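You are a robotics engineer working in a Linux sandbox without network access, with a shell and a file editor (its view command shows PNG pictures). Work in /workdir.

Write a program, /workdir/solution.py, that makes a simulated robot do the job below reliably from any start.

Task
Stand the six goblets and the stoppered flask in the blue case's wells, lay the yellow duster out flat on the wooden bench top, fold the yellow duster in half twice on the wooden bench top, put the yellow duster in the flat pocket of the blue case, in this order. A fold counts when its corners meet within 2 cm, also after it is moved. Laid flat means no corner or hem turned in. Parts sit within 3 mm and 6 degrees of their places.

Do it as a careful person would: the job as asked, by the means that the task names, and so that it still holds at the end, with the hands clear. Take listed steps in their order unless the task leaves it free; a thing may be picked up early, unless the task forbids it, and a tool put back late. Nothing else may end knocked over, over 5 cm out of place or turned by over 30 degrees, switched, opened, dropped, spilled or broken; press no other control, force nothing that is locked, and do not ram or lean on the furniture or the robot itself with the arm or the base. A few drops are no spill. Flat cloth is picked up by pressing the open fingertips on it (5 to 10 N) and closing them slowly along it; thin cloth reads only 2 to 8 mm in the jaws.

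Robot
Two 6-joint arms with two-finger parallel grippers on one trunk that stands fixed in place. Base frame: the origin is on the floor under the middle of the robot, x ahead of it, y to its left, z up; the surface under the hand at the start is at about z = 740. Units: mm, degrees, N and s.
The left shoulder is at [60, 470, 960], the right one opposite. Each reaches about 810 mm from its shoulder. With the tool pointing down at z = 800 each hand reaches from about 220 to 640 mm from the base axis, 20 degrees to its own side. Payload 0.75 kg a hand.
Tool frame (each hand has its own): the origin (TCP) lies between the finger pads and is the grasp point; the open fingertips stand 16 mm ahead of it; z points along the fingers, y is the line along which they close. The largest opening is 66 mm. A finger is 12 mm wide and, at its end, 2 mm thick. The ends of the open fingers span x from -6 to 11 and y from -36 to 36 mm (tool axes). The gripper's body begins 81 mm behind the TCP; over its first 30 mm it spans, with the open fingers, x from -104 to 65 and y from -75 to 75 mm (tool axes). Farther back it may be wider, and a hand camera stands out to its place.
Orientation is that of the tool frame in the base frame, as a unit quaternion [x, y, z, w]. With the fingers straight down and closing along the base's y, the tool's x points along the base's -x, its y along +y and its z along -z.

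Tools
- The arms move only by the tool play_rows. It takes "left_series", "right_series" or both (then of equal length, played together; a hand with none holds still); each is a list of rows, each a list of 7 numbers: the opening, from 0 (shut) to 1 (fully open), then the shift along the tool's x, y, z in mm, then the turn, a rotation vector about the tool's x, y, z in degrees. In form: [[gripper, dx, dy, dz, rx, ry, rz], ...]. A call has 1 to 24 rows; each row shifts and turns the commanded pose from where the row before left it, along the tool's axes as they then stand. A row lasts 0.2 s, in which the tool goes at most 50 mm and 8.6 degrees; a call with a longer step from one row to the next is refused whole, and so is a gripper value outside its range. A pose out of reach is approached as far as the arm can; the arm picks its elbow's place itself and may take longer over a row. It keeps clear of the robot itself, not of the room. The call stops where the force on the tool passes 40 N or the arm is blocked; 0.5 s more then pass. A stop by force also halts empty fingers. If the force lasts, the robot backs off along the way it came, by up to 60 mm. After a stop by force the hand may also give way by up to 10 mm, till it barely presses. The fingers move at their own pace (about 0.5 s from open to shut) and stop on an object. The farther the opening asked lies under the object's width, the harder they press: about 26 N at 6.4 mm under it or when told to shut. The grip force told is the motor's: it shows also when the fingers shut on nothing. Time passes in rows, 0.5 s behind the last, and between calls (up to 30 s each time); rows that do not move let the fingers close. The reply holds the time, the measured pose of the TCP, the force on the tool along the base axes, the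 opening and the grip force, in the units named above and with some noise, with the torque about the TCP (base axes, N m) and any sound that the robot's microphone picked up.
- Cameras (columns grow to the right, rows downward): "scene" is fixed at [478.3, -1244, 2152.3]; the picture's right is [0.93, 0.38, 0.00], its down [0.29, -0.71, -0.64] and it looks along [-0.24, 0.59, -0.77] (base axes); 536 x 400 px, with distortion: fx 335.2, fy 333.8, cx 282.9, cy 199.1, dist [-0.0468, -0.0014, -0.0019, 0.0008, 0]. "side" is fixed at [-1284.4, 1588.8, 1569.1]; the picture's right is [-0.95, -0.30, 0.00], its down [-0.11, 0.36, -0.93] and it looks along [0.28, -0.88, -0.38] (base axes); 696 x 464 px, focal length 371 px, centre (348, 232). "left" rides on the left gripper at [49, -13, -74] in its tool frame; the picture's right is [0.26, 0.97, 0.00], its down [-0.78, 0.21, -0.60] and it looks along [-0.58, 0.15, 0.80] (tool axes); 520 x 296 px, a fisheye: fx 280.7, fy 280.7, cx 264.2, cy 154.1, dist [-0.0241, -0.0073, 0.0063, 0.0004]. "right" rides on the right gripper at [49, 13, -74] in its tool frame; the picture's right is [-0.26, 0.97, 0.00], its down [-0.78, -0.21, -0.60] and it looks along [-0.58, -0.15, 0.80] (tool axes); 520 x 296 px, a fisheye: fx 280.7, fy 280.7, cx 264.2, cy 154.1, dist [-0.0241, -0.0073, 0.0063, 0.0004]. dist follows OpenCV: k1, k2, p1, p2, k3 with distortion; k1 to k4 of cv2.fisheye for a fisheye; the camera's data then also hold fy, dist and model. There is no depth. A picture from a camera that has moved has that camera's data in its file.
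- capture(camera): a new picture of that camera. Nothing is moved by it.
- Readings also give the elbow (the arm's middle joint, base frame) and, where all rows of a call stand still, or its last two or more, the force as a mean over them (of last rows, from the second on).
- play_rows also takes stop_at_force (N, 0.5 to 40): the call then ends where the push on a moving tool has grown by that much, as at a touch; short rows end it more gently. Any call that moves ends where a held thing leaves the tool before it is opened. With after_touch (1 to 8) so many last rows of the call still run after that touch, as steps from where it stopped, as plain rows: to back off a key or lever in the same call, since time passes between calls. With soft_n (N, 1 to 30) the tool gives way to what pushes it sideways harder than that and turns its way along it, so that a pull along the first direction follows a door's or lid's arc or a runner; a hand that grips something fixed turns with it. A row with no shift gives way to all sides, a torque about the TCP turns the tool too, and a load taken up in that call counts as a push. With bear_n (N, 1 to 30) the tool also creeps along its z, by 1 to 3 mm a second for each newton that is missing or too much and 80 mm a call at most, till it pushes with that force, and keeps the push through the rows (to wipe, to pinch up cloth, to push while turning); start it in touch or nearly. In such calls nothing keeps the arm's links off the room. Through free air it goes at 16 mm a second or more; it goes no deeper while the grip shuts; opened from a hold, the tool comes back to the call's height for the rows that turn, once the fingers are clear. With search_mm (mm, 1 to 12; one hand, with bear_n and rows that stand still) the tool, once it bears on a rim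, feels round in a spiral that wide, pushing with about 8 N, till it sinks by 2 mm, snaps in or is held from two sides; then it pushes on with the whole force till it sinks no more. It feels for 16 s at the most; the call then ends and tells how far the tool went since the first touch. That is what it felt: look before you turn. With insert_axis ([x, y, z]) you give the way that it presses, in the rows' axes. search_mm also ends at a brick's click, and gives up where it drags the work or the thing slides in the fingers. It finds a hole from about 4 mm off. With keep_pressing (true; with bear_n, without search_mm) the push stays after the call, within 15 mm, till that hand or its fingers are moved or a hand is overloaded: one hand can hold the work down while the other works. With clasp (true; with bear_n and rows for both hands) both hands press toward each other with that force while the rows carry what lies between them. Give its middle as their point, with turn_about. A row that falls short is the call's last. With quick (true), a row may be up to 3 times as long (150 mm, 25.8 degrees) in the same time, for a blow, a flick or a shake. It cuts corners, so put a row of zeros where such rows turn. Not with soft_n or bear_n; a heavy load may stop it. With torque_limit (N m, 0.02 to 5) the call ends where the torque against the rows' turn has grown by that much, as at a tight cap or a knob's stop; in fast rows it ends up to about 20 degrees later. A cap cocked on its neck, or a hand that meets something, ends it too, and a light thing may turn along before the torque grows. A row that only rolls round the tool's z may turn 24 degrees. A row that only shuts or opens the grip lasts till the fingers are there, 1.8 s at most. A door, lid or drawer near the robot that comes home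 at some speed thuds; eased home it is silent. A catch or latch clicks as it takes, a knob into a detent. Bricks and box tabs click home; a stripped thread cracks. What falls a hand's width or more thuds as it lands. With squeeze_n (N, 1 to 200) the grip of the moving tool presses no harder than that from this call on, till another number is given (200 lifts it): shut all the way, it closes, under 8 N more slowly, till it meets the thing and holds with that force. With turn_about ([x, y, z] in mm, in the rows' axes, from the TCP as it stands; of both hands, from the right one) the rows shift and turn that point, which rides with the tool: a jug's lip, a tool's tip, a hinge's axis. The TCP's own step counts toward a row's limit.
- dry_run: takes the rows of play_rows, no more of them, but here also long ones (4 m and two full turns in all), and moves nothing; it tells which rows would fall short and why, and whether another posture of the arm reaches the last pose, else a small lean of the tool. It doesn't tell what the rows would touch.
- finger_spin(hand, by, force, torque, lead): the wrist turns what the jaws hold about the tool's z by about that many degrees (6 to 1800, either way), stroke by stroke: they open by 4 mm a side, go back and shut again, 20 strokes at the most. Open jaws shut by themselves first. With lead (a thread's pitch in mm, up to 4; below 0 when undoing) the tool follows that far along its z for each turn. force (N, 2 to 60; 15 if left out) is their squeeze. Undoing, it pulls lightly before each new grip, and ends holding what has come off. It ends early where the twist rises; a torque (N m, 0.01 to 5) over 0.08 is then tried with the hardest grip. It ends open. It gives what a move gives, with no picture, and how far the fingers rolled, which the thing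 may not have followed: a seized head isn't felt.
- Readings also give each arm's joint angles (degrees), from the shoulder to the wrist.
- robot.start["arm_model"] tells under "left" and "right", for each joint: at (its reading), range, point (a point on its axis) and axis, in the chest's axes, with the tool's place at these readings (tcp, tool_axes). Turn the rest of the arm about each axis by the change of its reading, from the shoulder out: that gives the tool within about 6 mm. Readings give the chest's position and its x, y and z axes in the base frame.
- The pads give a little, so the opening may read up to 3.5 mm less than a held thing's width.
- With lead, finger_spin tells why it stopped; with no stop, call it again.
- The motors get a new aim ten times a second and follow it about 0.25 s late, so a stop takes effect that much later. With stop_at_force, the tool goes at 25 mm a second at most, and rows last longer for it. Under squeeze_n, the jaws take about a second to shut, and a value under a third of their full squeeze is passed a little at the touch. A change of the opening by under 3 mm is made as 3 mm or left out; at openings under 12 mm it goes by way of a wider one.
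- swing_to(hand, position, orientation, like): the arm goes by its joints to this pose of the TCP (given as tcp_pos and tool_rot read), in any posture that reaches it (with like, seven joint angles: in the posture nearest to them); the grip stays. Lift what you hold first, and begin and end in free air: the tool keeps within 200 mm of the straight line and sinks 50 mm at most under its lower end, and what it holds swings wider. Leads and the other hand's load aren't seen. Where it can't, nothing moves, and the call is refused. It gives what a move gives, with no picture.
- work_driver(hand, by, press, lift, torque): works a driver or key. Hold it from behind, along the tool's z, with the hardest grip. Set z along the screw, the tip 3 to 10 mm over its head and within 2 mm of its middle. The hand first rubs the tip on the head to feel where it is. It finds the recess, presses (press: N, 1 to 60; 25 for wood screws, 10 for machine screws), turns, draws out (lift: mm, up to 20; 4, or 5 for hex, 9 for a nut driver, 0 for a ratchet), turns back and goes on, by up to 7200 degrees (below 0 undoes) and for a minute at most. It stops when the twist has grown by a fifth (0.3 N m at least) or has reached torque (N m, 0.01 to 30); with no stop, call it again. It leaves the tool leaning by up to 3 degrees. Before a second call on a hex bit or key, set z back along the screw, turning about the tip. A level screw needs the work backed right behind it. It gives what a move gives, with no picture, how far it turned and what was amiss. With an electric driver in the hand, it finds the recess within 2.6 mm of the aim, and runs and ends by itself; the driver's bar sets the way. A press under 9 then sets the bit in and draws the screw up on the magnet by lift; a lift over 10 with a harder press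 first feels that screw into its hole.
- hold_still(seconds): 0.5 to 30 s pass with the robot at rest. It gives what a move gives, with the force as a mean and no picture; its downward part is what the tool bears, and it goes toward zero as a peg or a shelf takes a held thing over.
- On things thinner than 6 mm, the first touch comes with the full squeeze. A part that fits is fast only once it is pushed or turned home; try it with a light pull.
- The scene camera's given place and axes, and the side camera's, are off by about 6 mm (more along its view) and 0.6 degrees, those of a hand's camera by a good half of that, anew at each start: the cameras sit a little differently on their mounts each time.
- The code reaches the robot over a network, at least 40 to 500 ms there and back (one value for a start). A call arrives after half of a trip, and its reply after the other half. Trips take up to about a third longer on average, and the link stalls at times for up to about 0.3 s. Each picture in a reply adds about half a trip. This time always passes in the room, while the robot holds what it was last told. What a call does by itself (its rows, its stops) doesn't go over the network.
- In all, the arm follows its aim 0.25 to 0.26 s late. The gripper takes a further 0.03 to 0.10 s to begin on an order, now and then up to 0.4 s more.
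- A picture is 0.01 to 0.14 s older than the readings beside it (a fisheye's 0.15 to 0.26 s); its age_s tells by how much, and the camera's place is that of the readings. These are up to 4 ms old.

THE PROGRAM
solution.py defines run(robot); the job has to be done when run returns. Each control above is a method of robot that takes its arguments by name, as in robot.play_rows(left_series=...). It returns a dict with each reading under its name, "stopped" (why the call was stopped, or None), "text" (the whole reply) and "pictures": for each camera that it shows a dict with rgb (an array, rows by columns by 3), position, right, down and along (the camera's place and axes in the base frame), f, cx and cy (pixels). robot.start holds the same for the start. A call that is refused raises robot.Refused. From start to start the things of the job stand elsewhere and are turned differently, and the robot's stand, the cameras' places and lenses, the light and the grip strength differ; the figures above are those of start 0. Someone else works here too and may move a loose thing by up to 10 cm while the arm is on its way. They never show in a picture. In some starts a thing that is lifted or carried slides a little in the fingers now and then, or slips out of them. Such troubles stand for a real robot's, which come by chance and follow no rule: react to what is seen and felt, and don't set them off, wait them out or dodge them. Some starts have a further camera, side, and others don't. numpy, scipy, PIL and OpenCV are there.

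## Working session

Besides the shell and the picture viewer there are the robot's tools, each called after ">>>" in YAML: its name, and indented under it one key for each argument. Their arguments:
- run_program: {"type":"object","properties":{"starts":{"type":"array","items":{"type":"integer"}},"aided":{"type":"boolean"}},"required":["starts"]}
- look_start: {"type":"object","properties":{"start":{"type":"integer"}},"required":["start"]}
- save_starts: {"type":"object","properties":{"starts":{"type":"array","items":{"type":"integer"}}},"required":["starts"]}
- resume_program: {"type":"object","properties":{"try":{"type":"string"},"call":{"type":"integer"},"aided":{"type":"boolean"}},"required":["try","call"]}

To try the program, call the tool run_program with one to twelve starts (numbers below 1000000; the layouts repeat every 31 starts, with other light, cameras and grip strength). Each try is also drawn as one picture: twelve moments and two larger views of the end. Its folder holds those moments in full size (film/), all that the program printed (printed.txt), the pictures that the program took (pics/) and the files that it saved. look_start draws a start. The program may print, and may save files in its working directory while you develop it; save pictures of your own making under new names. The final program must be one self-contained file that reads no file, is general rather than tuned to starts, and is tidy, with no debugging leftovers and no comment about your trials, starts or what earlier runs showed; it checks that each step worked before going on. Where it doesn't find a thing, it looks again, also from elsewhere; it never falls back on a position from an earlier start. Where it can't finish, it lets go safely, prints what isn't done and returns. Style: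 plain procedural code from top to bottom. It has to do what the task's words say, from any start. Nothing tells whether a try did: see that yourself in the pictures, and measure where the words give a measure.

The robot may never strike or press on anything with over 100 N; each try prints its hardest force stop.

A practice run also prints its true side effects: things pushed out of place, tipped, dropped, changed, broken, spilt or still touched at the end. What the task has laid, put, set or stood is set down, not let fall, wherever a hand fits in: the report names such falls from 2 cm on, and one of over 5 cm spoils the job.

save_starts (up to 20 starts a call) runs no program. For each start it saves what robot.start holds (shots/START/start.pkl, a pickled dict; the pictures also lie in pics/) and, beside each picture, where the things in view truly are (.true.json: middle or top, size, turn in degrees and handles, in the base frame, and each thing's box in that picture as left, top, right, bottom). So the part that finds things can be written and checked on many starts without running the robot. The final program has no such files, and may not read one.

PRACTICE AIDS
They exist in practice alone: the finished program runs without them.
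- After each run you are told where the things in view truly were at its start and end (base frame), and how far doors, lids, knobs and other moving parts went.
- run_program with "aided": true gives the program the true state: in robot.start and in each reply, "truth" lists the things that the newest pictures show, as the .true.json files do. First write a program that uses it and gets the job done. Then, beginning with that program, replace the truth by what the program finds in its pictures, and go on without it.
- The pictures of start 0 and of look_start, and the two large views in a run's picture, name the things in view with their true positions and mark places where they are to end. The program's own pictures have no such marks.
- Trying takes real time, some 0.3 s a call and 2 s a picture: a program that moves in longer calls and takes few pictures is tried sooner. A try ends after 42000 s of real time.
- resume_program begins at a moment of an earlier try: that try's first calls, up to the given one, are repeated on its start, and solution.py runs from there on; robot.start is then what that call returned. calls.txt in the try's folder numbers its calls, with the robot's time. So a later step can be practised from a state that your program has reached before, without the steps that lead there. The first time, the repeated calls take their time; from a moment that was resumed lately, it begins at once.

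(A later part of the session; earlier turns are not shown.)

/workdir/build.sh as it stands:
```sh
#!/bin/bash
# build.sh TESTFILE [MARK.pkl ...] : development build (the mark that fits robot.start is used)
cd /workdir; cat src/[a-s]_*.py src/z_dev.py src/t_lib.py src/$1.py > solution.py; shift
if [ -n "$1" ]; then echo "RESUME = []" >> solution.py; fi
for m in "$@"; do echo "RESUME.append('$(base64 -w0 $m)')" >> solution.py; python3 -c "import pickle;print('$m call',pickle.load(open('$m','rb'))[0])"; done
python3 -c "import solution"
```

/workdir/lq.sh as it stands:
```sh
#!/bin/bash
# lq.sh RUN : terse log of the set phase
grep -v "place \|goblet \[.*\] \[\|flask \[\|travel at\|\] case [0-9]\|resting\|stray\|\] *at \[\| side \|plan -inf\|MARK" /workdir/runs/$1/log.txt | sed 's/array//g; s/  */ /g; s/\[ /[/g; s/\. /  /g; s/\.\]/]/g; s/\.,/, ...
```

>>> run_program:
  starts: [69,76,78,100,101,102,103,104,105,106,107,108]
  aided: true

```text
start 69: the program ran to its end; ended at 427 s after 218 calls; force stops 0; side effects: none; picture: runs/095_start69/film.png
truly, at the start (base frame, mm): small goblet middle [320.0, -225.0, 782.0], turned -90.0 degrees; small goblet middle [300.0, -315.0, 782.0], turned 123.0 degrees; small goblet middle [395.0, -257.0, 782.0], turned 174.0 degrees; small goblet middle [390.0, -310.0, 782.0], turned -90.0 degrees; small goblet middle [377.0, -401.0, 756.0], turned -178.0 degrees; small goblet middle [478.0, -341.0, 782.0], turned -76.0 degrees; engraved flask middle [555.0, -225.0, 805.0], turned -90.0 degrees; flask stopper middle [514.0, -292.0, 771.0], turned -81.0 degrees; yellow duster middle [554.0, 333.0, 758.0], its own corners [[448.0, 322.0, 741.0], [501.0, 378.0, 746.0], [657.0, 340.0, 741.0],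 [588.0, 249.0, 741.0]], 26% lying open; wooden bench top top [630.0, 60.0, 740.0], turned 90.0 degrees; flat pocket of the blue case top [384.0, -67.0, 756.0], turned 90.0 degrees; goblet set board middle [445.0, -160.0, 753.0], turned -90.0 degrees; blue presentation case middle [445.0, -67.0, 767.0], turned -90.0 degrees
truly, at the end (base frame, mm): small goblet middle [505.0, -139.0, 798.0], turned -129.0 degrees; small goblet middle [563.0, -138.0, 798.0], turned 64.0 degrees; small goblet middle [563.0, 5.0, 798.0], turned -68.0 degrees; small goblet middle [505.0, -42.0, 798.0], turned -102.0 degrees; small goblet middle [505.0, -91.0, 798.0], turned 60.0 degrees; small goblet middle [505.0, 5.0, 798.0], turned -89.0 degrees; engraved flask middle [563.0, -67.0, 821.0], turned -78.0 degrees; flask stopper middle [563.0, -67.0, 883.0], turned -22.0 degrees; yellow duster middle [554.0, 333.0, 758.0], its own corners [[448.0, 322.0, 741.0], [501.0, 378.0, 746.0], [657.0, 340.0, 741.0], [588.0, 249.0, 741.0]], 26% lying open; wooden bench top top [630.0, 60.0, 740.0], turned 90.0 degrees; flat pocket of the blue case top [384.0, -67.0, 756.0], turned 90.0 degrees; blue presentation case middle [445.0, -67.0, 767.0], turned -90.0 degrees; goblet set board middle [445.0, -160.0, 753.0], turned -90.0 degrees; goblet set leaflet middle [790.0, -155.0, 873.0], turned -91.0 degrees

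start 76: the program ran to its end; ended at 473 s after 257 calls; force stops 0; side effects: none; picture: runs/095_start76/film.png
truly, at the start (base frame, mm): small goblet middle [320.0, -225.0, 782.0], turned -90.0 degrees; small goblet middle [308.0, -347.0, 782.0], turned -51.0 degrees; small goblet middle [453.0, -279.0, 782.0], turned -154.0 degrees; small goblet middle [379.0, -278.0, 782.0], turned 48.0 degrees; small goblet middle [460.0, -225.0, 782.0], turned -90.0 degrees; small goblet middle [492.0, -338.0, 782.0], turned 10.0 degrees; engraved flask middle [555.0, -225.0, 805.0], turned -90.0 degrees; flask stopper middle [620.0, -396.0, 751.0], turned -135.0 degrees; yellow duster middle [581.0, 344.0, 757.0], its own corners [[504.0, 335.0, 741.0], [515.0, 412.0, 741.0], [668.0, 326.0, 741.0], [557.0, 255.0, 741.0]], 27% lying open; wooden bench top top [630.0, 60.0, 740.0], turned 90.0 degrees; flat pocket of the blue case top [384.0, -67.0, 756.0], turned 90.0 degrees; goblet set board middle [445.0, -160.0, 753.0], turned -90.0 degrees; blue presentation case middle [445.0, -67.0, 767.0], turned -90.0 degrees
truly, at the end (base frame, mm): small goblet middle [501.0, -93.0, 798.0], turned -67.0 degrees; small goblet middle [500.0, -142.0, 798.0], turned 9.0 degrees; small goblet middle [501.0, 3.0, 798.0], turned -95.0 degrees; small goblet middle [559.0, -141.0, 798.0], turned 48.0 degrees; small goblet middle [559.0, 2.0, 798.0], turned -126.0 degrees; small goblet middle [501.0, -45.0, 798.0], turned 58.0 degrees; engraved flask middle [559.0, -70.0, 821.0], turned -77.0 degrees; flask stopper middle [559.0, -70.0, 884.0], turned 77.0 degrees; yellow duster middle [581.0, 344.0, 757.0], its own corners [[504.0, 335.0, 741.0],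 [515.0, 412.0, 741.0], [668.0, 326.0, 741.0], [557.0, 255.0, 741.0]], 27% lying open; wooden bench top top [630.0, 60.0, 740.0], turned 90.0 degrees; flat pocket of the blue case top [380.0, -70.0, 756.0], turned 90.0 degrees; blue presentation case middle [441.0, -70.0, 767.0], turned -90.0 degrees; goblet set board middle [445.0, -160.0, 753.0], turned -90.0 degrees; goblet set leaflet middle [761.0, -178.0, 873.0], turned -88.0 degrees

start 78: the program ran to its end; ended at 376 s after 216 calls; force stops 0; side effects: none; picture: runs/095_start78/film.png
truly, at the start (base frame, mm): small goblet middle [444.0, -322.0, 782.0], turned 34.0 degrees; small goblet middle [391.0, -229.0, 782.0], turned -171.0 degrees; small goblet middle [375.0, -328.0, 782.0], turned 80.0 degrees; small goblet middle [320.0, -256.0, 782.0], turned -79.0 degrees; small goblet middle [518.0, -271.0, 782.0], turned 134.0 degrees; small goblet middle [511.0, -342.0, 782.0], turned -73.0 degrees; engraved flask middle [589.0, -266.0, 805.0], turned 70.0 degrees; flask stopper middle [574.0, -347.0, 771.0], turned -56.0 degrees; yellow duster middle [492.0, 280.0, 758.0], its own corners [[404.0, 207.0, 741.0], [416.0, 283.0, 751.0], [588.0, 340.0, 741.0], [541.0, 210.0, 741.0]], 26% lying open; wooden bench top top [630.0, 60.0, 740.0], turned 90.0 degrees; flat pocket of the blue case top [385.0, -67.0, 756.0], turned 90.0 degrees; goblet set board middle [445.0, -160.0, 753.0], turned -90.0 degrees; blue presentation case middle [445.0, -67.0, 767.0], turned -90.0 degrees
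truly, at the end (base frame, mm): small goblet middle [560.0, -142.0, 798.0], turned 46.0 degrees; small goblet middle [503.0, 3.0, 798.0], turned -115.0 degrees; small goblet middle [502.0, -93.0, 798.0], turned 116.0 degrees; small goblet middle [503.0, -141.0, 798.0], turned -7.0 degrees; small goblet middle [561.0, 3.0, 798.0], turned -130.0 degrees; small goblet middle [502.0, -45.0, 798.0], turned -24.0 degrees; engraved flask middle [560.0, -70.0, 821.0], turned 82.0 degrees; flask stopper middle [560.0, -70.0, 882.0], turned 26.0 degrees; yellow duster middle [492.0, 280.0, 758.0], its own corners [[404.0, 207.0, 741.0], [416.0, 283.0, 751.0], [588.0, 340.0, 741.0], [541.0, 210.0, 741.0]], 26% lying open; wooden bench top top [630.0, 60.0, 740.0], turned 90.0 degrees; flat pocket of the blue case top [382.0, -70.0, 756.0], turned 90.0 degrees; blue presentation case middle [442.0, -70.0, 767.0], turned -90.0 degrees; goblet set board middle [445.0, -160.0, 753.0], turned -90.0 degrees; goblet set leaflet middle [761.0, -149.0, 873.0], turned -88.0 degrees

start 100: the program ran to its end; ended at 457 s after 215 calls; force stops 0; side effects: none; picture: runs/095_start100/film.png
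truly, at the start (base frame, mm): small goblet middle [320.0, -225.0, 782.0], turned -90.0 degrees; small goblet middle [300.0, -315.0, 782.0], turned 123.0 degrees; small goblet middle [395.0, -257.0, 782.0], turned 174.0 degrees; small goblet middle [390.0, -310.0, 782.0], turned -90.0 degrees; small goblet middle [377.0, -401.0, 756.0], turned -178.0 degrees; small goblet middle [478.0, -341.0, 782.0], turned -76.0 degrees; engraved flask middle [555.0, -225.0, 805.0], turned -90.0 degrees; flask stopper middle [514.0, -292.0, 771.0], turned -81.0 degrees; yellow duster middle [554.0, 333.0, 758.0], its own corners [[448.0, 322.0, 741.0], [501.0, 378.0, 746.0], [657.0, 340.0, 741.0], [588.0, 249.0, 741.0]], 26% lying open; wooden bench top top [630.0, 60.0, 740.0], turned 90.0 degrees; flat pocket of the blue case top [384.0, -67.0, 756.0], turned 90.0 degrees; goblet set board middle [445.0, -160.0, 753.0], turned -90.0 degrees; blue presentation case middle [445.0, -67.0, 767.0], turned -90.0 degrees
truly, at the end (base frame, mm): small goblet middle [501.0, -47.0, 798.0], turned -78.0 degrees; small goblet middle [500.0, -96.0, 798.0], turned 160.0 degrees; small goblet middle [558.0, 1.0, 798.0], turned -66.0 degrees; small goblet middle [557.0, -144.0, 798.0], turned -90.0 degrees; small goblet middle [500.0, -144.0, 798.0], turned 48.0 degrees; small goblet middle [500.0, 0.0, 798.0], turned -88.0 degrees; engraved flask middle [558.0, -71.0, 821.0], turned -76.0 degrees; flask stopper middle [558.0, -71.0, 883.0], turned -34.0 degrees; yellow duster middle [554.0, 333.0, 758.0], its own corners [[448.0, 322.0, 741.0], [501.0, 378.0, 746.0], [657.0, 340.0, 741.0], [588.0, 249.0, 741.0]], 26% lying open; wooden bench top top [630.0, 60.0, 740.0], turned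 90.0 degrees; flat pocket of the blue case top [379.0, -72.0, 756.0], turned 90.0 degrees; blue presentation case middle [440.0, -72.0, 767.0], turned -90.0 degrees; goblet set board middle [445.0, -160.0, 753.0], turned -90.0 degrees; goblet set leaflet middle [790.0, -155.0, 873.0], turned -91.0 degrees

start 101: the program ran to its end; ended at 467 s after 230 calls; force stops 0; side effects: none; picture: runs/095_start101/film.png
truly, at the start (base frame, mm): small goblet middle [339.0, -281.0, 782.0], turned -104.0 degrees; small goblet middle [439.0, -267.0, 782.0], turned 98.0 degrees; small goblet middle [390.0, -225.0, 782.0], turned -90.0 degrees; small goblet middle [380.0, -353.0, 782.0], turned 66.0 degrees; small goblet middle [535.0, -351.0, 782.0], turned 87.0 degrees; small goblet middle [459.0, -333.0, 782.0], turned -135.0 degrees; engraved flask middle [583.0, -266.0, 805.0], turned -72.0 degrees; flask stopper middle [513.0, -280.0, 771.0], turned -83.0 degrees; yellow duster middle [564.0, 307.0, 757.0], its own corners [[491.0, 228.0, 741.0], [487.0, 311.0, 756.0], [638.0, 367.0, 741.0], [567.0, 219.0, 742.0]], 30% lying open; wooden bench top top [630.0, 60.0, 740.0], turned 90.0 degrees; flat pocket of the blue case top [385.0, -67.0, 756.0], turned 90.0 degrees; goblet set board middle [445.0, -160.0, 753.0], turned -90.0 degrees; blue presentation case middle [445.0, -67.0, 767.0], turned -90.0 degrees
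truly, at the end (base frame, mm): small goblet middle [502.0, -141.0, 798.0], turned -19.0 degrees; small goblet middle [502.0, -45.0, 798.0], turned 134.0 degrees; small goblet middle [560.0, 3.0, 798.0], turned 18.0 degrees; small goblet middle [502.0, -94.0, 798.0], turned 113.0 degrees; small goblet middle [501.0, 3.0, 798.0], turned 147.0 degrees; small goblet middle [559.0, -141.0, 798.0], turned -123.0 degrees; engraved flask middle [559.0, -70.0, 821.0], turned -25.0 degrees; flask stopper middle [559.0, -70.0, 883.0], turned -38.0 degrees; yellow duster middle [564.0, 307.0, 757.0], its own corners [[491.0, 228.0, 741.0], [487.0, 311.0, 756.0], [638.0, 367.0, 741.0], [567.0, 219.0, 742.0]], 30% lying open; wooden bench top top [630.0, 60.0, 740.0], turned 90.0 degrees; flat pocket of the blue case top [381.0, -70.0, 756.0], turned 90.0 degrees; blue presentation case middle [442.0, -70.0, 767.0], turned -90.0 degrees; goblet set board middle [445.0, -160.0, 753.0], turned -90.0 degrees; goblet set leaflet middle [778.0, -160.0, 873.0], turned -91.0 degrees

start 102: the program ran to its end; ended at 380 s after 233 calls; force stops 0; side effects: none; picture: runs/095_start102/film.png
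truly, at the start (base frame, mm): small goblet middle [324.0, -156.0, 782.0], turned 138.0 degrees; small goblet middle [320.0, -260.0, 782.0], turned -90.0 degrees; small goblet middle [405.0, -156.0, 782.0], turned -37.0 degrees; small goblet middle [401.0, -240.0, 782.0], turned -93.0 degrees; small goblet middle [475.0, -166.0, 782.0], turned 5.0 degrees; small goblet middle [460.0, -260.0, 782.0], turned -90.0 degrees; engraved flask middle [555.0, -175.0, 805.0], turned -90.0 degrees; flask stopper middle [559.0, -229.0, 771.0], turned 105.0 degrees; yellow duster middle [578.0, 420.0, 755.0], its own corners [[518.0, 352.0, 741.0], [495.0, 411.0, 768.0], [646.0, 511.0, 741.0], [614.0, 341.0, 752.0]], 28% lying open; wooden bench top top [630.0, 110.0, 740.0], turned 90.0 degrees; flat pocket of the blue case top [384.0, -17.0, 756.0], turned 90.0 degrees; goblet set board middle [445.0, -110.0, 753.0], turned -90.0 degrees; blue presentation case middle [445.0, -17.0, 767.0], turned -90.0 degrees
truly, at the end (base frame, mm): small goblet middle [503.0, 53.0, 798.0], turned -7.0 degrees; small goblet middle [503.0, -91.0, 798.0], turned -127.0 degrees; small goblet middle [561.0, 52.0, 798.0], turned 82.0 degrees; small goblet middle [503.0, -43.0, 798.0], turned -69.0 degrees; small goblet middle [502.0, 5.0, 798.0], turned -7.0 degrees; small goblet middle [560.0, -91.0, 798.0], turned -67.0 degrees; engraved flask middle [560.0, -20.0, 821.0], turned -90.0 degrees; flask stopper middle [560.0, -21.0, 883.0], turned 57.0 degrees; yellow duster middle [578.0, 420.0, 755.0], its own corners [[518.0, 352.0, 741.0], [495.0, 411.0, 768.0], [646.0, 511.0, 741.0], [614.0, 341.0, 752.0]], 28% lying open; wooden bench top top [630.0, 110.0, 740.0], turned 90.0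 degrees; flat pocket of the blue case top [382.0, -18.0, 756.0], turned 90.0 degrees; blue presentation case middle [442.0, -19.0, 767.0], turned -90.0 degrees; goblet set board middle [445.0, -110.0, 753.0], turned -90.0 degrees; goblet set leaflet middle [780.0, -128.0, 873.0], turned -93.0 degrees

start 103: the program ran to its end; ended at 350 s after 217 calls; force stops 0; side effects: none; picture: runs/095_start103/film.png
truly, at the start (base frame, mm): small goblet middle [320.0, -225.0, 782.0], turned -90.0 degrees; small goblet middle [447.0, -221.0, 782.0], turned 29.0 degrees; small goblet middle [394.0, -347.0, 782.0], turned 39.0 degrees; small goblet middle [350.0, -282.0, 782.0], turned -166.0 degrees; small goblet middle [458.0, -311.0, 782.0], turned 89.0 degrees; small goblet middle [585.0, -356.0, 782.0], turned 30.0 degrees; engraved flask middle [550.0, -210.0, 805.0], turned 12.0 degrees; flask stopper middle [343.0, -353.0, 771.0], turned 18.0 degrees; yellow duster middle [537.0, 265.0, 760.0], its own corners [[469.0, 244.0, 741.0], [479.0, 316.0, 743.0], [641.0, 262.0, 741.0], [564.0, 185.0, 741.0]], 22% lying open; wooden bench top top [630.0, 60.0, 740.0], turned 90.0 degrees; flat pocket of the blue case top [385.0, -67.0, 756.0], turned 90.0 degrees; goblet set board middle [445.0, -160.0, 753.0], turned -90.0 degrees; blue presentation case middle [445.0, -67.0, 767.0], turned -90.0 degrees
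truly, at the end (base frame, mm): small goblet middle [499.0, -142.0, 798.0], turned -127.0 degrees; small goblet middle [559.0, 1.0, 798.0], turned -32.0 degrees; small goblet middle [557.0, -142.0, 798.0], turned 51.0 degrees; small goblet middle [500.0, -95.0, 798.0], turned -166.0 degrees; small goblet middle [499.0, -47.0, 798.0], turned 124.0 degrees; small goblet middle [500.0, 1.0, 798.0], turned 65.0 degrees; engraved flask middle [558.0, -71.0, 821.0], turned 12.0 degrees; flask stopper middle [558.0, -71.0, 882.0], turned -42.0 degrees; yellow duster middle [537.0, 265.0, 760.0], its own corners [[469.0, 244.0, 741.0], [479.0, 316.0, 743.0], [641.0, 262.0, 741.0], [564.0, 185.0, 741.0]], 22% lying open; wooden bench top top [630.0, 60.0, 740.0], turned 90.0 degrees; flat pocket of the blue case top [379.0, -70.0, 756.0], turned 90.0 degrees; blue presentation case middle [439.0, -70.0, 767.0], turned -90.0 degrees; goblet set board middle [445.0, -160.0, 753.0], turned -90.0 degrees; goblet set leaflet middle [789.0, -168.0, 873.0], turned -93.0 degrees

start 104: the program ran to its end; ended at 335 s after 217 calls; force stops 0; side effects: none; picture: runs/095_start104/film.png
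truly, at the start (base frame, mm): small goblet middle [369.0, -166.0, 782.0], turned 38.0 degrees; small goblet middle [308.0, -244.0, 782.0], turned -18.0 degrees; small goblet middle [430.0, -171.0, 782.0], turned -21.0 degrees; small goblet middle [376.0, -237.0, 782.0], turned -35.0 degrees; small goblet middle [446.0, -283.0, 782.0], turned 16.0 degrees; small goblet middle [453.0, -224.0, 782.0], turned -4.0 degrees; engraved flask middle [535.0, -197.0, 805.0], turned 179.0 degrees; flask stopper middle [560.0, -303.0, 771.0], turned 22.0 degrees; yellow duster middle [557.0, 317.0, 754.0], its own corners [[506.0, 251.0, 741.0], [473.0, 311.0, 758.0], [634.0, 384.0, 741.0], [582.0, 237.0, 741.0]], 27% lying open; wooden bench top top [630.0, 110.0, 740.0], turned 90.0 degrees; flat pocket of the blue case top [385.0, -17.0, 756.0], turned 90.0 degrees; goblet set board middle [445.0, -110.0, 753.0], turned -90.0 degrees; blue presentation case middle [445.0, -17.0, 767.0], turned -90.0 degrees
truly, at the end (base frame, mm): small goblet middle [501.0, 4.0, 798.0], turned 97.0 degrees; small goblet middle [500.0, -92.0, 798.0], turned 30.0 degrees; small goblet middle [502.0, 52.0, 798.0], turned 26.0 degrees; small goblet middle [501.0, -44.0, 798.0], turned -11.0 degrees; small goblet middle [558.0, -93.0, 798.0], turned 28.0 degrees; small goblet middle [560.0, 51.0, 798.0], turned 116.0 degrees; engraved flask middle [559.0, -22.0, 821.0], turned -168.0 degrees; flask stopper middle [558.0, -23.0, 884.0], turned 1.0 degrees; yellow duster middle [557.0, 317.0, 754.0], its own corners [[506.0, 251.0, 741.0], [473.0, 311.0, 758.0], [634.0, 384.0, 741.0], [582.0, 237.0, 741.0]], 27% lying open; wooden bench top top [630.0, 110.0, 740.0], turned 90.0 degrees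; flat pocket of the blue case top [380.0, -19.0, 756.0], turned 89.0 degrees; blue presentation case middle [441.0, -20.0, 767.0], turned -91.0 degrees; goblet set board middle [445.0, -110.0, 753.0], turned -90.0 degrees; goblet set leaflet middle [794.0, -109.0, 873.0], turned -96.0 degrees

start 105: the program ran to its end; ended at 498 s after 249 calls; force stops 0; side effects: none; picture: runs/095_start105/film.png
truly, at the start (base frame, mm): small goblet middle [320.0, -225.0, 782.0], turned -90.0 degrees; small goblet middle [314.0, -284.0, 782.0], turned -177.0 degrees; small goblet middle [374.0, -218.0, 782.0], turned 35.0 degrees; small goblet middle [392.0, -348.0, 782.0], turned 82.0 degrees; small goblet middle [484.0, -228.0, 782.0], turned -36.0 degrees; small goblet middle [466.0, -341.0, 782.0], turned -54.0 degrees; engraved flask middle [555.0, -225.0, 805.0], turned -90.0 degrees; flask stopper middle [544.0, -357.0, 771.0], turned -87.0 degrees; yellow duster middle [559.0, 341.0, 758.0], its own corners [[478.0, 286.0, 741.0], [483.0, 362.0, 757.0], [650.0, 388.0, 741.0], [559.0, 255.0, 746.0]], 25% lying open; wooden bench top top [630.0, 60.0, 740.0], turned 90.0 degrees; flat pocket of the blue case top [384.0, -67.0, 756.0], turned 90.0 degrees; goblet set board middle [445.0, -160.0, 753.0], turned -90.0 degrees; blue presentation case middle [445.0, -67.0, 767.0], turned -90.0 degrees
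truly, at the end (base frame, mm): small goblet middle [559.0, -142.0, 798.0], turned -102.0 degrees; small goblet middle [501.0, -143.0, 798.0], turned -129.0 degrees; small goblet middle [559.0, 2.0, 798.0], turned -61.0 degrees; small goblet middle [501.0, -95.0, 798.0], turned 130.0 degrees; small goblet middle [501.0, -47.0, 798.0], turned 0.0 degrees; small goblet middle [501.0, 1.0, 798.0], turned 18.0 degrees; engraved flask middle [559.0, -70.0, 821.0], turned -76.0 degrees; flask stopper middle [558.0, -71.0, 882.0], turned -50.0 degrees; yellow duster middle [559.0, 341.0, 758.0], its own corners [[478.0, 286.0, 741.0], [483.0, 362.0, 757.0], [650.0, 388.0, 741.0], [559.0, 255.0, 746.0]], 25% lying open; wooden bench top top [630.0, 60.0, 740.0], turned 90.0 degrees; flat pocket of the blue case top [380.0, -71.0, 756.0], turned 90.0 degrees; blue presentation case middle [441.0, -71.0, 767.0], turned -90.0 degrees; goblet set board middle [445.0, -160.0, 753.0], turned -90.0 degrees; goblet set leaflet middle [813.0, -133.0, 873.0], turned -91.0 degrees

start 106: the program ran to its end; ended at 437 s after 226 calls; force stops 0; side effects: none; picture: runs/095_start106/film.png
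truly, at the start (base frame, mm): small goblet middle [320.0, -275.0, 782.0], turned -90.0 degrees; small goblet middle [332.0, -334.0, 782.0], turned 93.0 degrees; small goblet middle [374.0, -265.0, 782.0], turned 100.0 degrees; small goblet middle [420.0, -341.0, 782.0], turned -163.0 degrees; small goblet middle [504.0, -295.0, 782.0], turned 19.0 degrees; small goblet middle [504.0, -361.0, 782.0], turned 125.0 degrees; engraved flask middle [586.0, -266.0, 805.0], turned 74.0 degrees; flask stopper middle [386.0, -401.0, 771.0], turned -123.0 degrees; yellow duster middle [555.0, 273.0, 757.0], its own corners [[448.0, 268.0, 741.0], [501.0, 313.0, 769.0], [649.0, 287.0, 741.0], [554.0, 189.0, 741.0]], 25% lying open; wooden bench top top [630.0, 10.0, 740.0], turned 90.0 degrees; flat pocket of the blue case top [385.0, -117.0, 756.0], turned 90.0 degrees; goblet set board middle [445.0, -210.0, 753.0], turned -90.0 degrees; blue presentation case middle [445.0, -117.0, 767.0], turned -90.0 degrees; goblet set leaflet middle [769.0, -233.0, 873.0], turned -88.0 degrees
truly, at the end (base frame, mm): small goblet middle [497.0, -148.0, 798.0], turned -79.0 degrees; small goblet middle [497.0, -195.0, 798.0], turned 153.0 degrees; small goblet middle [498.0, -100.0, 798.0], turned 124.0 degrees; small goblet middle [555.0, -196.0, 798.0], turned -152.0 degrees; small goblet middle [498.0, -52.0, 798.0], turned 54.0 degrees; small goblet middle [555.0, -52.0, 798.0], turned -175.0 degrees; engraved flask middle [556.0, -124.0, 821.0], turned 86.0 degrees; flask stopper middle [556.0, -124.0, 882.0], turned -158.0 degrees; yellow duster middle [555.0, 273.0, 757.0], its own corners [[448.0, 268.0, 741.0], [501.0, 313.0, 769.0], [649.0, 287.0, 741.0], [554.0,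 189.0, 741.0]], 25% lying open; wooden bench top top [630.0, 10.0, 740.0], turned 90.0 degrees; flat pocket of the blue case top [377.0, -123.0, 756.0], turned 90.0 degrees; blue presentation case middle [437.0, -123.0, 767.0], turned -90.0 degrees; goblet set board middle [445.0, -210.0, 753.0], turned -90.0 degrees; goblet set leaflet middle [769.0, -233.0, 873.0], turned -88.0 degrees

start 107: the program ran to its end; ended at 425 s after 259 calls; force stops 0; side effects: none; picture: runs/095_start107/film.png
truly, at the start (base frame, mm): small goblet middle [320.0, -225.0, 782.0], turned -90.0 degrees; small goblet middle [308.0, -347.0, 782.0], turned -51.0 degrees; small goblet middle [453.0, -279.0, 782.0], turned -154.0 degrees; small goblet middle [379.0, -278.0, 782.0], turned 48.0 degrees; small goblet middle [460.0, -225.0, 782.0], turned -90.0 degrees; small goblet middle [492.0, -338.0, 782.0], turned 10.0 degrees; engraved flask middle [555.0, -225.0, 805.0], turned -90.0 degrees; flask stopper middle [620.0, -396.0, 751.0], turned -135.0 degrees; yellow duster middle [581.0, 344.0, 757.0], its own corners [[504.0, 335.0, 741.0], [515.0, 412.0, 741.0], [668.0, 326.0, 741.0], [557.0, 255.0, 741.0]], 27% lying open; wooden bench top top [630.0, 60.0, 740.0], turned 90.0 degrees; flat pocket of the blue case top [385.0, -67.0, 756.0], turned 90.0 degrees; goblet set board middle [445.0, -160.0, 753.0], turned -90.0 degrees; blue presentation case middle [445.0, -67.0, 767.0], turned -90.0 degrees
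truly, at the end (base frame, mm): small goblet middle [561.0, -141.0, 798.0], turned -102.0 degrees; small goblet middle [503.0, -142.0, 798.0], turned 9.0 degrees; small goblet middle [503.0, 2.0, 798.0], turned -95.0 degrees; small goblet middle [503.0, -94.0, 798.0], turned 72.0 degrees; small goblet middle [561.0, 2.0, 798.0], turned 32.0 degrees; small goblet middle [503.0, -46.0, 798.0], turned 57.0 degrees; engraved flask middle [560.0, -71.0, 821.0], turned -77.0 degrees; flask stopper middle [560.0, -71.0, 883.0], turned 78.0 degrees; yellow duster middle [581.0, 344.0, 757.0], its own corners [[504.0, 335.0, 741.0], [515.0, 412.0, 741.0], [668.0, 326.0, 741.0], [557.0, 255.0, 741.0]], 27% lying open; wooden bench top top [630.0, 60.0, 740.0], turned 90.0 degrees; flat pocket of the blue case top [382.0, -71.0, 756.0], turned 90.0 degrees; blue presentation case middle [443.0, -70.0, 767.0], turned -90.0 degrees; goblet set board middle [445.0, -160.0, 753.0], turned -90.0 degrees; goblet set leaflet middle [761.0, -177.0, 873.0], turned -88.0 degrees

start 108: the program ran to its end; ended at 421 s after 247 calls; force stops 0; side effects: none; picture: runs/095_start108/film.png
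truly, at the start (base frame, mm): small goblet middle [320.0, -225.0, 782.0], turned -90.0 degrees; small goblet middle [307.0, -334.0, 782.0], turned 110.0 degrees; small goblet middle [385.0, -349.0, 782.0], turned -12.0 degrees; small goblet middle [390.0, -290.0, 782.0], turned 108.0 degrees; small goblet middle [460.0, -225.0, 782.0], turned -90.0 degrees; small goblet middle [491.0, -297.0, 782.0], turned -100.0 degrees; engraved flask middle [570.0, -255.0, 805.0], turned -171.0 degrees; flask stopper middle [411.0, -242.0, 771.0], turned -89.0 degrees; yellow duster middle [502.0, 283.0, 756.0], its own corners [[404.0, 268.0, 741.0], [422.0, 329.0, 762.0], [608.0, 297.0, 741.0], [502.0, 189.0, 745.0]], 30% lying open; wooden bench top top [630.0, 60.0, 740.0], turned 90.0 degrees; flat pocket of the blue case top [385.0, -67.0, 756.0], turned 90.0 degrees; goblet set board middle [445.0, -160.0, 753.0], turned -90.0 degrees; blue presentation case middle [445.0, -67.0, 767.0], turned -90.0 degrees
truly, at the end (base frame, mm): small goblet middle [503.0, -94.0, 798.0], turned -66.0 degrees; small goblet middle [503.0, -142.0, 798.0], turned 158.0 degrees; small goblet middle [560.0, -141.0, 798.0], turned 1.0 degrees; small goblet middle [502.0, -45.0, 798.0], turned 96.0 degrees; small goblet middle [561.0, 2.0, 798.0], turned -138.0 degrees; small goblet middle [502.0, 3.0, 798.0], turned -112.0 degrees; engraved flask middle [560.0, -70.0, 821.0], turned -127.0 degrees; flask stopper middle [560.0, -70.0, 882.0], turned -42.0 degrees; yellow duster middle [502.0, 283.0, 756.0], its own corners [[404.0, 268.0, 741.0], [422.0, 329.0, 762.0], [608.0, 297.0, 741.0], [502.0, 189.0, 745.0]], 30% lying open; wooden bench top top [630.0, 60.0, 740.0], turned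 90.0 degrees; flat pocket of the blue case top [382.0, -70.0, 756.0], turned 90.0 degrees; blue presentation case middle [442.0, -70.0, 767.0], turned -90.0 degrees; goblet set board middle [445.0, -160.0, 753.0], turned -90.0 degrees; goblet set leaflet middle [780.0, -151.0, 873.0], turned -96.0 degrees
truly, parts that move: brown carton back bottom flap turns from 90 (shut) to 0 (open) degrees: 0 at the start, 0 to 0 on the way, 0 at the end; brown carton back wall turns from 90 (shut) to 0 (open) degrees: 178 at the start, 178 to 178 on the way, 178 at the end; brown carton front bottom flap turns from 90 (shut) to 0 (open) degrees: 0 at the start, 0 to 0 on the way, 0 at the end
```

```bash
cd /workdir; for r in runs/095*; do echo "${r##*_} $(grep -c 'MARK set' $r/log.txt) $(grep -h 'left the tool\|slid?\|trouble' $r/log.txt | cut -c1-70 | tr '\n' '|') $(grep -h 'real time' $r/log.txt)"; done; grep -h "MARK set[6789] " runs/094_start69/log.txt runs/094_start78/log.txt runs/094_start76/log.txt
```

```text
start100 9  [215 457s] real time 695 MB 145 cpu 71
start101 10  [230 466s] real time 687 MB 145 cpu 65
start102 10 [35 49s] slid? 0.44 [-4. -6.  2. -3.  3.  3.] 0.56|[37 53s] slid? 0.49 [-0. -0.  0.  0. -0.  2.] 0.57| [233 380s] real time 618 MB 145 cpu 69
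start103 9  [217 350s] real time 554 MB 145 cpu 50
start104 9  [217 334s] real time 546 MB 145 cpu 52
start105 10 [143 291s] slid? 0.5 [-1.  1. -2. -1. -1. -0.] 0.53|[164 335s] slid? 0.52 [-3. -1.  1. -0. -1. -0.] 0.6|[198 404s] slid? 0.37 [-6.  0. -2.  5. 25. -0.] 0.31|[200 408s] slid? 0.35 [ 11.  -3.  19.  -6. -26.   0.] 0.52| [249 498s] real time 726 MB 145 cpu 62
start106 10 [154 302s] slid? 0.44 [ 1.  2. -4. -3. -0. -0.] 0.54|[156 306s] slid? 0.45 [-1. -4.  9.  0. -1. -0.] 0.48| [226 437s] real time 644 MB 145 cpu 56
start107 11  [259 425s] real time 682 MB 145 cpu 87
start108 13  [247 421s] real time 668 MB 145 cpu 67
start69 9  [218 426s] real time 712 MB 145 cpu 82
start76 11 [121 222s] slid? 0.51 [ 0.  0. -1. -0. -1. -0.] 0.55| [257 473s] real time 694 MB 145 cpu 67
start78 9 [37 58s] slid? 0.48 [ 1.  1. -1. -1.  0. -0.] 0.55| [216 376s] real time 646 MB 145 cpu 69
[228 497s] MARK set6 call 228
[259 556s] MARK set7 call 259
[296 616s] MARK set8 call 296
[335 735s] MARK set9 call 335
[156 282s] MARK set6 call 156
[184 341s] MARK set7 call 184
[212 401s] MARK set8 call 212
[251 507s] MARK set9 call 251
[167 320s] MARK set6 call 167
[188 359s] MARK set7 call 188
[198 376s] MARK set8 call 198
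[236 446s] MARK set9 call 236
```

```bash
cd /workdir && ./lq.sh 095_start108 110 | grep "plan\|take\|PLUG" | head -30; ./lq.sh 095_start105 120 | tail -28; ./build.sh t_set runs/094_start69/mark_set8.pkl runs/094_start78/mark_set8.pkl runs/094_start76/mark_set9.pkl
```

```text
[27 36s] plan 19.0 ['goblet', (([459, -224, 806]), -264, 35), (([565, 4, 822]), 48, 35)]
[30 44s] take goblet [-0.8 -1.2 0.6 -0.1 0 -0 ] 0.93
[49 77s] plan 20.2 ['goblet', (([491, -297, 805]), 60, 25), (([506, 4, 821]), 48, 25)]
[52 84s] take goblet [-1.3 -0.2 1.2 0.1 0 -0 ] 0.86
[71 117s] plan 20.7 ['goblet', (([390, -289, 805]), 72, 15), (([505, -45, 821]), 60, 15)]
[74 126s] take goblet [0.1 -0.6 1.2 -0.1 -0.2 0 ] 0.74
[93 158s] plan 21.8 ['goblet', (([386, -350, 804]), 24, 10), (([563, -142, 821]), 36, 10)]
[96 164s] take goblet [0.6 0.4 1.3 -0.2 -0.4 0 ] 0.81
[114 194s] plan 22.2 ['goblet', (([320, -225, 804]), 48, 5), (([503, -93, 820]), 72, 5)]
[117 201s] take goblet [1.8 1.9 0.8 0.4 -0.5 -0 ] 0.8
[136 235s] plan 18.0 ['goblet', (([307, -334, 804]), 36, 0), (([502, -141, 820]), 84, 0)]
[139 242s] take goblet [2.3 0.9 0.3 0.3 -0.4 0 ] 0.71
[158 278s] plan 22.5 ['flask', (([572, -257, 859]), 24, 20), (([562, -71, 875]), 36, 20)]
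[170 298s] plan 21.5 ['flask', (([572, -259, 859]), -12, 20), (([562, -71, 875]), 36, 20)]
[191 334s] plan 12.2 ['stopper', (([410, -245, 784]), 84, 25), (([559, -73, 895]), 36, 25)]
[194 340s] take stopper [-1.6 -3.5 20.2 -105.7 -77.7 -62.8] 0.58
[195 341s] plan -2.2 ['stopper', (([415, -227, 773]), -108, 39), (([548, -70, 881]), -192, 80)]
[205 357s] plan 12.6 ['stopper', (([400, -239, 787]), -207, 18), (([559, -73, 895]), 36, 25)]
[208 362s] take stopper [-9.1 5.2 -10.4 56.6 -13.5 -143.7] 0.9
[209 364s] plan 12.1 ['stopper', (([409, -243, 784]), -12, 20), (([560, -72, 895]), 36, 20)]
[213 372s] take stopper [0.3 -0.4 -0 0 0 0 ] 0.62
[246 419s] PLUG [0.3 0.2 0.2] 0.73 [0.73, 0.59] 5 [([560.0, -70.0, 882.0], 0)]
[184 376s] shut 20.4 [1.3 -0.9 -0.4 0.2 -0.2 -0.3]
[186 380s] held [-1.7 1.1 1.5 -0.4 0.6 -0 ] 0.91
[188 383s] held [-0.3 -0 0 -0.1 0.4 0 ] 0.84
[189 387s] down [-5.8 0.7 12.9] [11.9 9.4 15.7] 20.4
[191 388s] held [0.1 -0 0.1 -0.1 -0.3 -0 ] 0.88
[192 392s] down [-5 -2.1 12.9] [11.9 10 15.5] 20.4
[194 393s] held [-0 0 0 0.2 0 -0 ] 0.86
[195 397s] down [-7 0.8 12.9] [10.2 7.8 16.1] 20.4
[198 404s] slid? 0.37 [-6 0 -2 5 25 -0] 0.31
[198 404s] held [0.1 0.1 -0 0.1 0.2 0 ] 0.37
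[200 408s] slid? 0.35 [11 -3 19 -6 -26 0] 0.52
[200 408s] held [-0.5 0.6 -0.2 1.2 0.5 -0 ] 0.35
[201 414s] down [-1.5 0.1 1.3] [-0.9 0.1 10.3] 20.4
[212 434s] plan 11.5 ['stopper', (([449, -244, 784]), -12, 25), (([563, -78, 895]), 72, 25)]
[215 439s] take stopper [1.5 0.4 -0 -0 0.1 -0 ] 0.68
[217 443s] shut 20.4 [1.1 1.9 0.7 0.4 -0.2 0 ]
[219 448s] held [-1.9 -0.9 0.5 -1.3 -0.8 0 ] 0.9
[221 450s] held [-0.3 -0.6 0.7 0.1 0.1 -0 ] 0.77
[222 454s] down [-2.2 0.2 4.9] [4.5 2.2 11.2] 20.4
[223 456s] press [0.1 1 1.7 0.4 0.1 -0 ] F [7.7 4.2 12.7] 20.4
[224 457s] press [-0.6 0.3 1.7 0.3 0 -0 ] F [13.6 7.9 16.9] 20.4
[225 459s] press [-1.5 -0.2 -0.1 -0.4 0.2 0.2] F [-6.4 -3.7 14.5] 20.4
[226 460s] press [-1.7 -0.1 -0.4 -0.5 0.3 0.5] F [-10 -5.7 17.9] 20.4
[227 462s] press [-1.5 -0.2 -1.7 -0.4 0.1 0.6] F [-1.8 -0.7 23.1] 20.4
[228 463s] press [-1.2 -0.1 -2 -0.3 0 0.4] F [2.8 2.1 28.3] 20.4
[248 495s] PLUG [-0.7 -0.3 0.2] 0.68 [0.68, 0.58] 2 [([558.0, -71.0, 882.0], 0)]
[249 498s] SET DONE
[249 498s] real time 726 MB 145 cpu 62
runs/094_start69/mark_set8.pkl call 296
runs/094_start78/mark_set8.pkl call 212
runs/094_start76/mark_set9.pkl call 236
```

>>> resume_program:
  try: "094_start69"
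  call: 296
  aided: true

```text
start 69: the program ran to its end; ended at 992 s after 227 calls; force stops 0; side effects: none; picture: runs/096_start69/film.png
truly, at the start (base frame, mm): small goblet middle [320.0, -225.0, 782.0], turned -90.0 degrees; small goblet middle [300.0, -315.0, 782.0], turned 123.0 degrees; small goblet middle [395.0, -257.0, 782.0], turned 174.0 degrees; small goblet middle [390.0, -310.0, 782.0], turned -90.0 degrees; small goblet middle [377.0, -401.0, 756.0], turned -178.0 degrees; small goblet middle [478.0, -341.0, 782.0], turned -76.0 degrees; engraved flask middle [555.0, -225.0, 805.0], turned -90.0 degrees; flask stopper middle [514.0, -292.0, 771.0], turned -81.0 degrees; yellow duster middle [554.0, 333.0, 758.0], its own corners [[448.0, 322.0, 741.0], [501.0, 378.0, 746.0], [657.0, 340.0, 741.0], [588.0, 249.0, 741.0]], 26% lying open; wooden bench top top [630.0, 60.0, 740.0], turned 90.0 degrees; flat pocket of the blue case top [384.0, -67.0, 756.0], turned 90.0 degrees; goblet set board middle [445.0, -160.0, 753.0], turned -90.0 degrees; blue presentation case middle [445.0, -67.0, 767.0], turned -90.0 degrees
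truly, at the end (base frame, mm): small goblet middle [503.0, -92.0, 798.0], turned -127.0 degrees; small goblet middle [503.0, -44.0, 798.0], turned 88.0 degrees; small goblet middle [562.0, 4.0, 798.0], turned -66.0 degrees; small goblet middle [313.0, -265.0, 782.0], turned -143.0 degrees; small goblet middle [560.0, -140.0, 798.0], turned -35.0 degrees; small goblet middle [503.0, 4.0, 798.0], turned -93.0 degrees; engraved flask middle [561.0, -68.0, 821.0], turned -77.0 degrees; flask stopper middle [562.0, -68.0, 883.0], turned -40.0 degrees; yellow duster middle [554.0, 333.0, 758.0], its own corners [[448.0, 322.0, 741.0], [501.0, 378.0, 746.0], [657.0, 340.0, 741.0], [588.0, 249.0, 741.0]], 26% lying open; wooden bench top top [630.0, 60.0, 740.0], turned 90.0 degrees; flat pocket of the blue case top [382.0, -68.0, 756.0], turned 90.0 degrees; goblet set board middle [445.0, -160.0, 753.0], turned -90.0 degrees; blue presentation case middle [443.0, -68.0, 767.0], turned -90.0 degrees
e: not all of the goblets, the flask and its stopper could be found and reached
```

>>> resume_program:
  try: "094_start78"
  call: 212
  aided: true

```text
start 78: the program ran to its end; ended at 537 s after 62 calls; force stops 0; side effects: none; picture: runs/097_start78/film.png
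truly, at the start (base frame, mm): small goblet middle [444.0, -322.0, 782.0], turned 34.0 degrees; small goblet middle [391.0, -229.0, 782.0], turned -171.0 degrees; small goblet middle [375.0, -328.0, 782.0], turned 80.0 degrees; small goblet middle [320.0, -256.0, 782.0], turned -79.0 degrees; small goblet middle [518.0, -271.0, 782.0], turned 134.0 degrees; small goblet middle [511.0, -342.0, 782.0], turned -73.0 degrees; engraved flask middle [589.0, -266.0, 805.0], turned 70.0 degrees; flask stopper middle [574.0, -347.0, 771.0], turned -56.0 degrees; yellow duster middle [492.0, 280.0, 758.0], its own corners [[404.0, 207.0, 741.0], [416.0, 283.0, 751.0], [588.0, 340.0, 741.0], [541.0, 210.0, 741.0]], 26% lying open; wooden bench top top [630.0, 60.0, 740.0], turned 90.0 degrees; flat pocket of the blue case top [385.0, -67.0, 756.0], turned 90.0 degrees; goblet set board middle [445.0, -160.0, 753.0], turned -90.0 degrees; blue presentation case middle [445.0, -67.0, 767.0], turned -90.0 degrees
truly, at the end (base frame, mm): small goblet middle [561.0, -139.0, 798.0], turned 46.0 degrees; small goblet middle [504.0, -43.0, 798.0], turned -148.0 degrees; small goblet middle [549.0, -238.0, 782.0], turned 73.0 degrees; small goblet middle [503.0, -91.0, 798.0], turned -43.0 degrees; small goblet middle [562.0, 5.0, 798.0], turned -130.0 degrees; small goblet middle [503.0, 4.0, 798.0], turned -3.0 degrees; engraved flask middle [593.0, -193.0, 786.0], turned 57.0 degrees; flask stopper middle [574.0, -347.0, 771.0], turned -56.0 degrees; yellow duster middle [492.0, 280.0, 758.0], its own corners [[404.0, 207.0, 741.0], [416.0, 283.0, 751.0], [588.0, 340.0, 741.0], [541.0, 210.0, 741.0]], 26% lying open; wooden bench top top [630.0, 60.0, 740.0], turned 90.0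 degrees; flat pocket of the blue case top [383.0, -68.0, 756.0], turned 90.0 degrees; goblet set leaflet middle [761.0, -149.0, 873.0], turned -88.0 degrees; blue presentation case middle [443.0, -67.0, 767.0], turned -90.0 degrees; goblet set board middle [445.0, -160.0, 753.0], turned -90.0 degrees
~~~~~~~~~~~~~~~~~~~~~~~~~~~~~~~~~~~~~~~~~~~~~~~~~~~~~~~^^^^^^
KeyError: 'flask'
```

```bash
cd /workdir; ls -d runs/09[6-9]*
```

```text
runs/096_start69
runs/097_start78
```

```bash
cd /workdir && grep -v "place \|travel at\|\] case \|PLUG\|  flask" runs/096_start69/log.txt | sed 's/array//g; s/  */ /g' | cut -c1-150 | head -40; echo; grep -v "place \|travel at\|\] case \|resting" runs/097_start78/log.txt | sed 's/array//g; s/  */ /g' | cut -c1-150 | uniq -c | tail -42
```

```text
[304 628s] goblet [ 311. -267. 808.] [ 312.7 -268.8 752. ] 0.17
[304 628s] goblet [ 313. -265. 810.] [ 311.8 -265.8 811.9] 0.58
[305 631s] MARK set0 call 305
[305 631s] plan -inf None
[305 631s] plan -inf None
[305 631s] plan -inf None
[305 631s] plan -inf None
[305 631s] plan -2.2 ['goblet', (([ 314., -265., 771.]), -171, 50), (([ 374., -248., 772.]), 12, 40)]
[314 644s] stray goblet [ 312. -266. 804.] (([ 330., -247., 786.]), 123, 47) 0.28
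[315 647s] MARK set1 call 315
[335 678s] goblet [ 311. -265. 808.] [ 310.7 -262.4 751.9] 0.19
[335 678s] goblet [ 311. -265. 810.] [ 311.6 -264.8 811.9] 0.61
[336 682s] MARK set2 call 336
[336 682s] plan -inf None
[336 682s] plan -inf None
[336 682s] plan -inf None
[336 682s] plan -inf None
[336 682s] plan -2.3 ['goblet', (([ 314., -265., 771.]), -170, 50), (([ 374., -248., 772.]), 12, 40)]
[345 695s] stray goblet [ 312. -265. 804.] (([ 323., -245., 784.]), 129, 61) 0.29
[346 699s] MARK set3 call 346
[366 730s] goblet [ 311. -265. 808.] [ 309.5 -263. 752. ] 0.22
[366 730s] goblet [ 311. -265. 810.] [ 311.2 -265.1 811.9] 0.58
[366 730s] goblet [584. -73. 810.] [581.4 -74. 838.5] 0.07
[367 733s] MARK set4 call 367
[367 733s] plan -inf None
[367 733s] plan -inf None
[367 733s] plan -inf None
[367 733s] plan -inf None
[367 733s] plan -2.3 ['goblet', (([ 314., -265., 771.]), -176, 50), (([ 374., -248., 772.]), 12, 40)]
[376 746s] stray goblet [ 311. -265. 804.] (([ 325., -245., 784.]), 127, 57) 0.28
[377 750s] MARK set5 call 377
[397 781s] goblet [ 311. -265. 808.] [ 309.7 -262.9 752. ] 0.2
[397 781s] goblet [ 311. -265. 810.] [ 311.6 -265. 811.9] 0.63
[398 785s] MARK set6 call 398
[398 785s] plan -inf None
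[398 785s] plan -inf None
[398 785s] plan -inf None
[398 785s] plan -inf None
[398 785s] plan -2.3 ['goblet', (([ 314., -265., 771.]), -170, 50), (([ 374., -248., 772.]), 12, 40)]
[407 799s] stray goblet [ 312. -265. 804.] (([ 330., -248., 784.]), 124, 45) 0.28

      1 [220 412s] goblet [ 556. -238. 808.] [ 551.2 -238.7 751.9] 0.2
      1 [220 412s] goblet [ 588. -197. 808.] [ 584.3 -195.9 752. ] 0.06
      1 [220 412s] goblet [ 640. -319. 808.] [ 633.8 -315.9 740. ] 0.04
      1 [220 412s] goblet [ 556. -238. 810.] [ 554. -238.3 811.8] 0.6
      1 [220 412s] goblet [ 588. -199. 810.] [ 583.7 -203.1 812. ] 0.18
      1 [220 412s] goblet [ 640. -313. 810.] [ 640.2 -315.5 800. ] 0.05
      1 [220 412s] flask [ 552. -162. 855.] [ 551.4 -159.4 752. ] 0.19
      1 [220 412s] flask [ 522. -270. 855.] [ 522.6 -270.2 752. ] 0.09
      1 [221 418s] MARK set0 call 221
      4 [221 418s] plan -inf None
      1 [221 418s] plan 1.3 ['goblet', (([ 554., -241., 771.]), 89, 50), (([ 416., -367., 772.]), 84, 40)]
      1 [230 429s] stray goblet [ 554. -238. 804.] (([ 555., -238., 779.]), 180, -13) 0.46
      1 [231 432s] MARK set1 call 231
     10 [231 432s] plan -inf None
      1 [251 464s] goblet [ 556. -236. 808.] [ 553.2 -235. 751.8] 0.19
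      1 [251 464s] goblet [ 588. -197. 808.] [ 585.4 -196.1 751.9] 0.06
      1 [251 464s] goblet [ 556. -238. 810.] [ 554. -238.2 811.6] 0.59
      1 [251 464s] goblet [ 588. -201. 810.] [ 583.7 -203.1 811.9] 0.15
      1 [251 464s] goblet [ 584. -141. 810.] [ 585.3 -141.2 838.5] 0.03
      1 [251 464s] goblet [ 642. -321. 810.] [ 641.2 -319.2 800. ] 0.06
      1 [251 464s] flask [ 614. -305. 855.] [ 614.7 -303.6 752. ] 0.06
      1 [251 464s] flask [ 542. -166. 855.] [ 546.6 -162.2 752. ] 0.17
      1 [251 464s] stray flask [ 600. -193. 788.] (([ 635., -163., 778.]), 78, -133) 0.23
      1 [251 464s] stray flask [ 598. -135. 788.] (([ 599., -193., 787.]), 79, 95) 0.27
      1 [251 464s] stray flask [ 630. -205. 752.] (([ 640., -157., 759.]), 96, -110) 0.17
      1 [260 500s] stray flask [ 594. -143. 797.] (([ 599., -192., 786.]), 76, 95) 0.44
      1 [261 503s] MARK set2 call 261
      4 [261 503s] plan -inf None
      1 [261 503s] plan 0.8 ['goblet', (([ 552., -237., 771.]), -18, 50), (([ 416., -367., 772.]), 84, 40)]
      1 [270 516s] stray goblet [ 554. -238. 804.] (([ 555., -238., 778.]), 180, -99) 0.5
      1 [271 519s] MARK set3 call 271
     14 [271 519s] plan -inf None
      1 [271 519s] plan 2.0 ['flask', (([ 597., -168., 797.]), -85, 24), (([ 324., -359., 783.]), 24, 10)]
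      1 [274 536s] real time 165 MB 146 cpu 54
```

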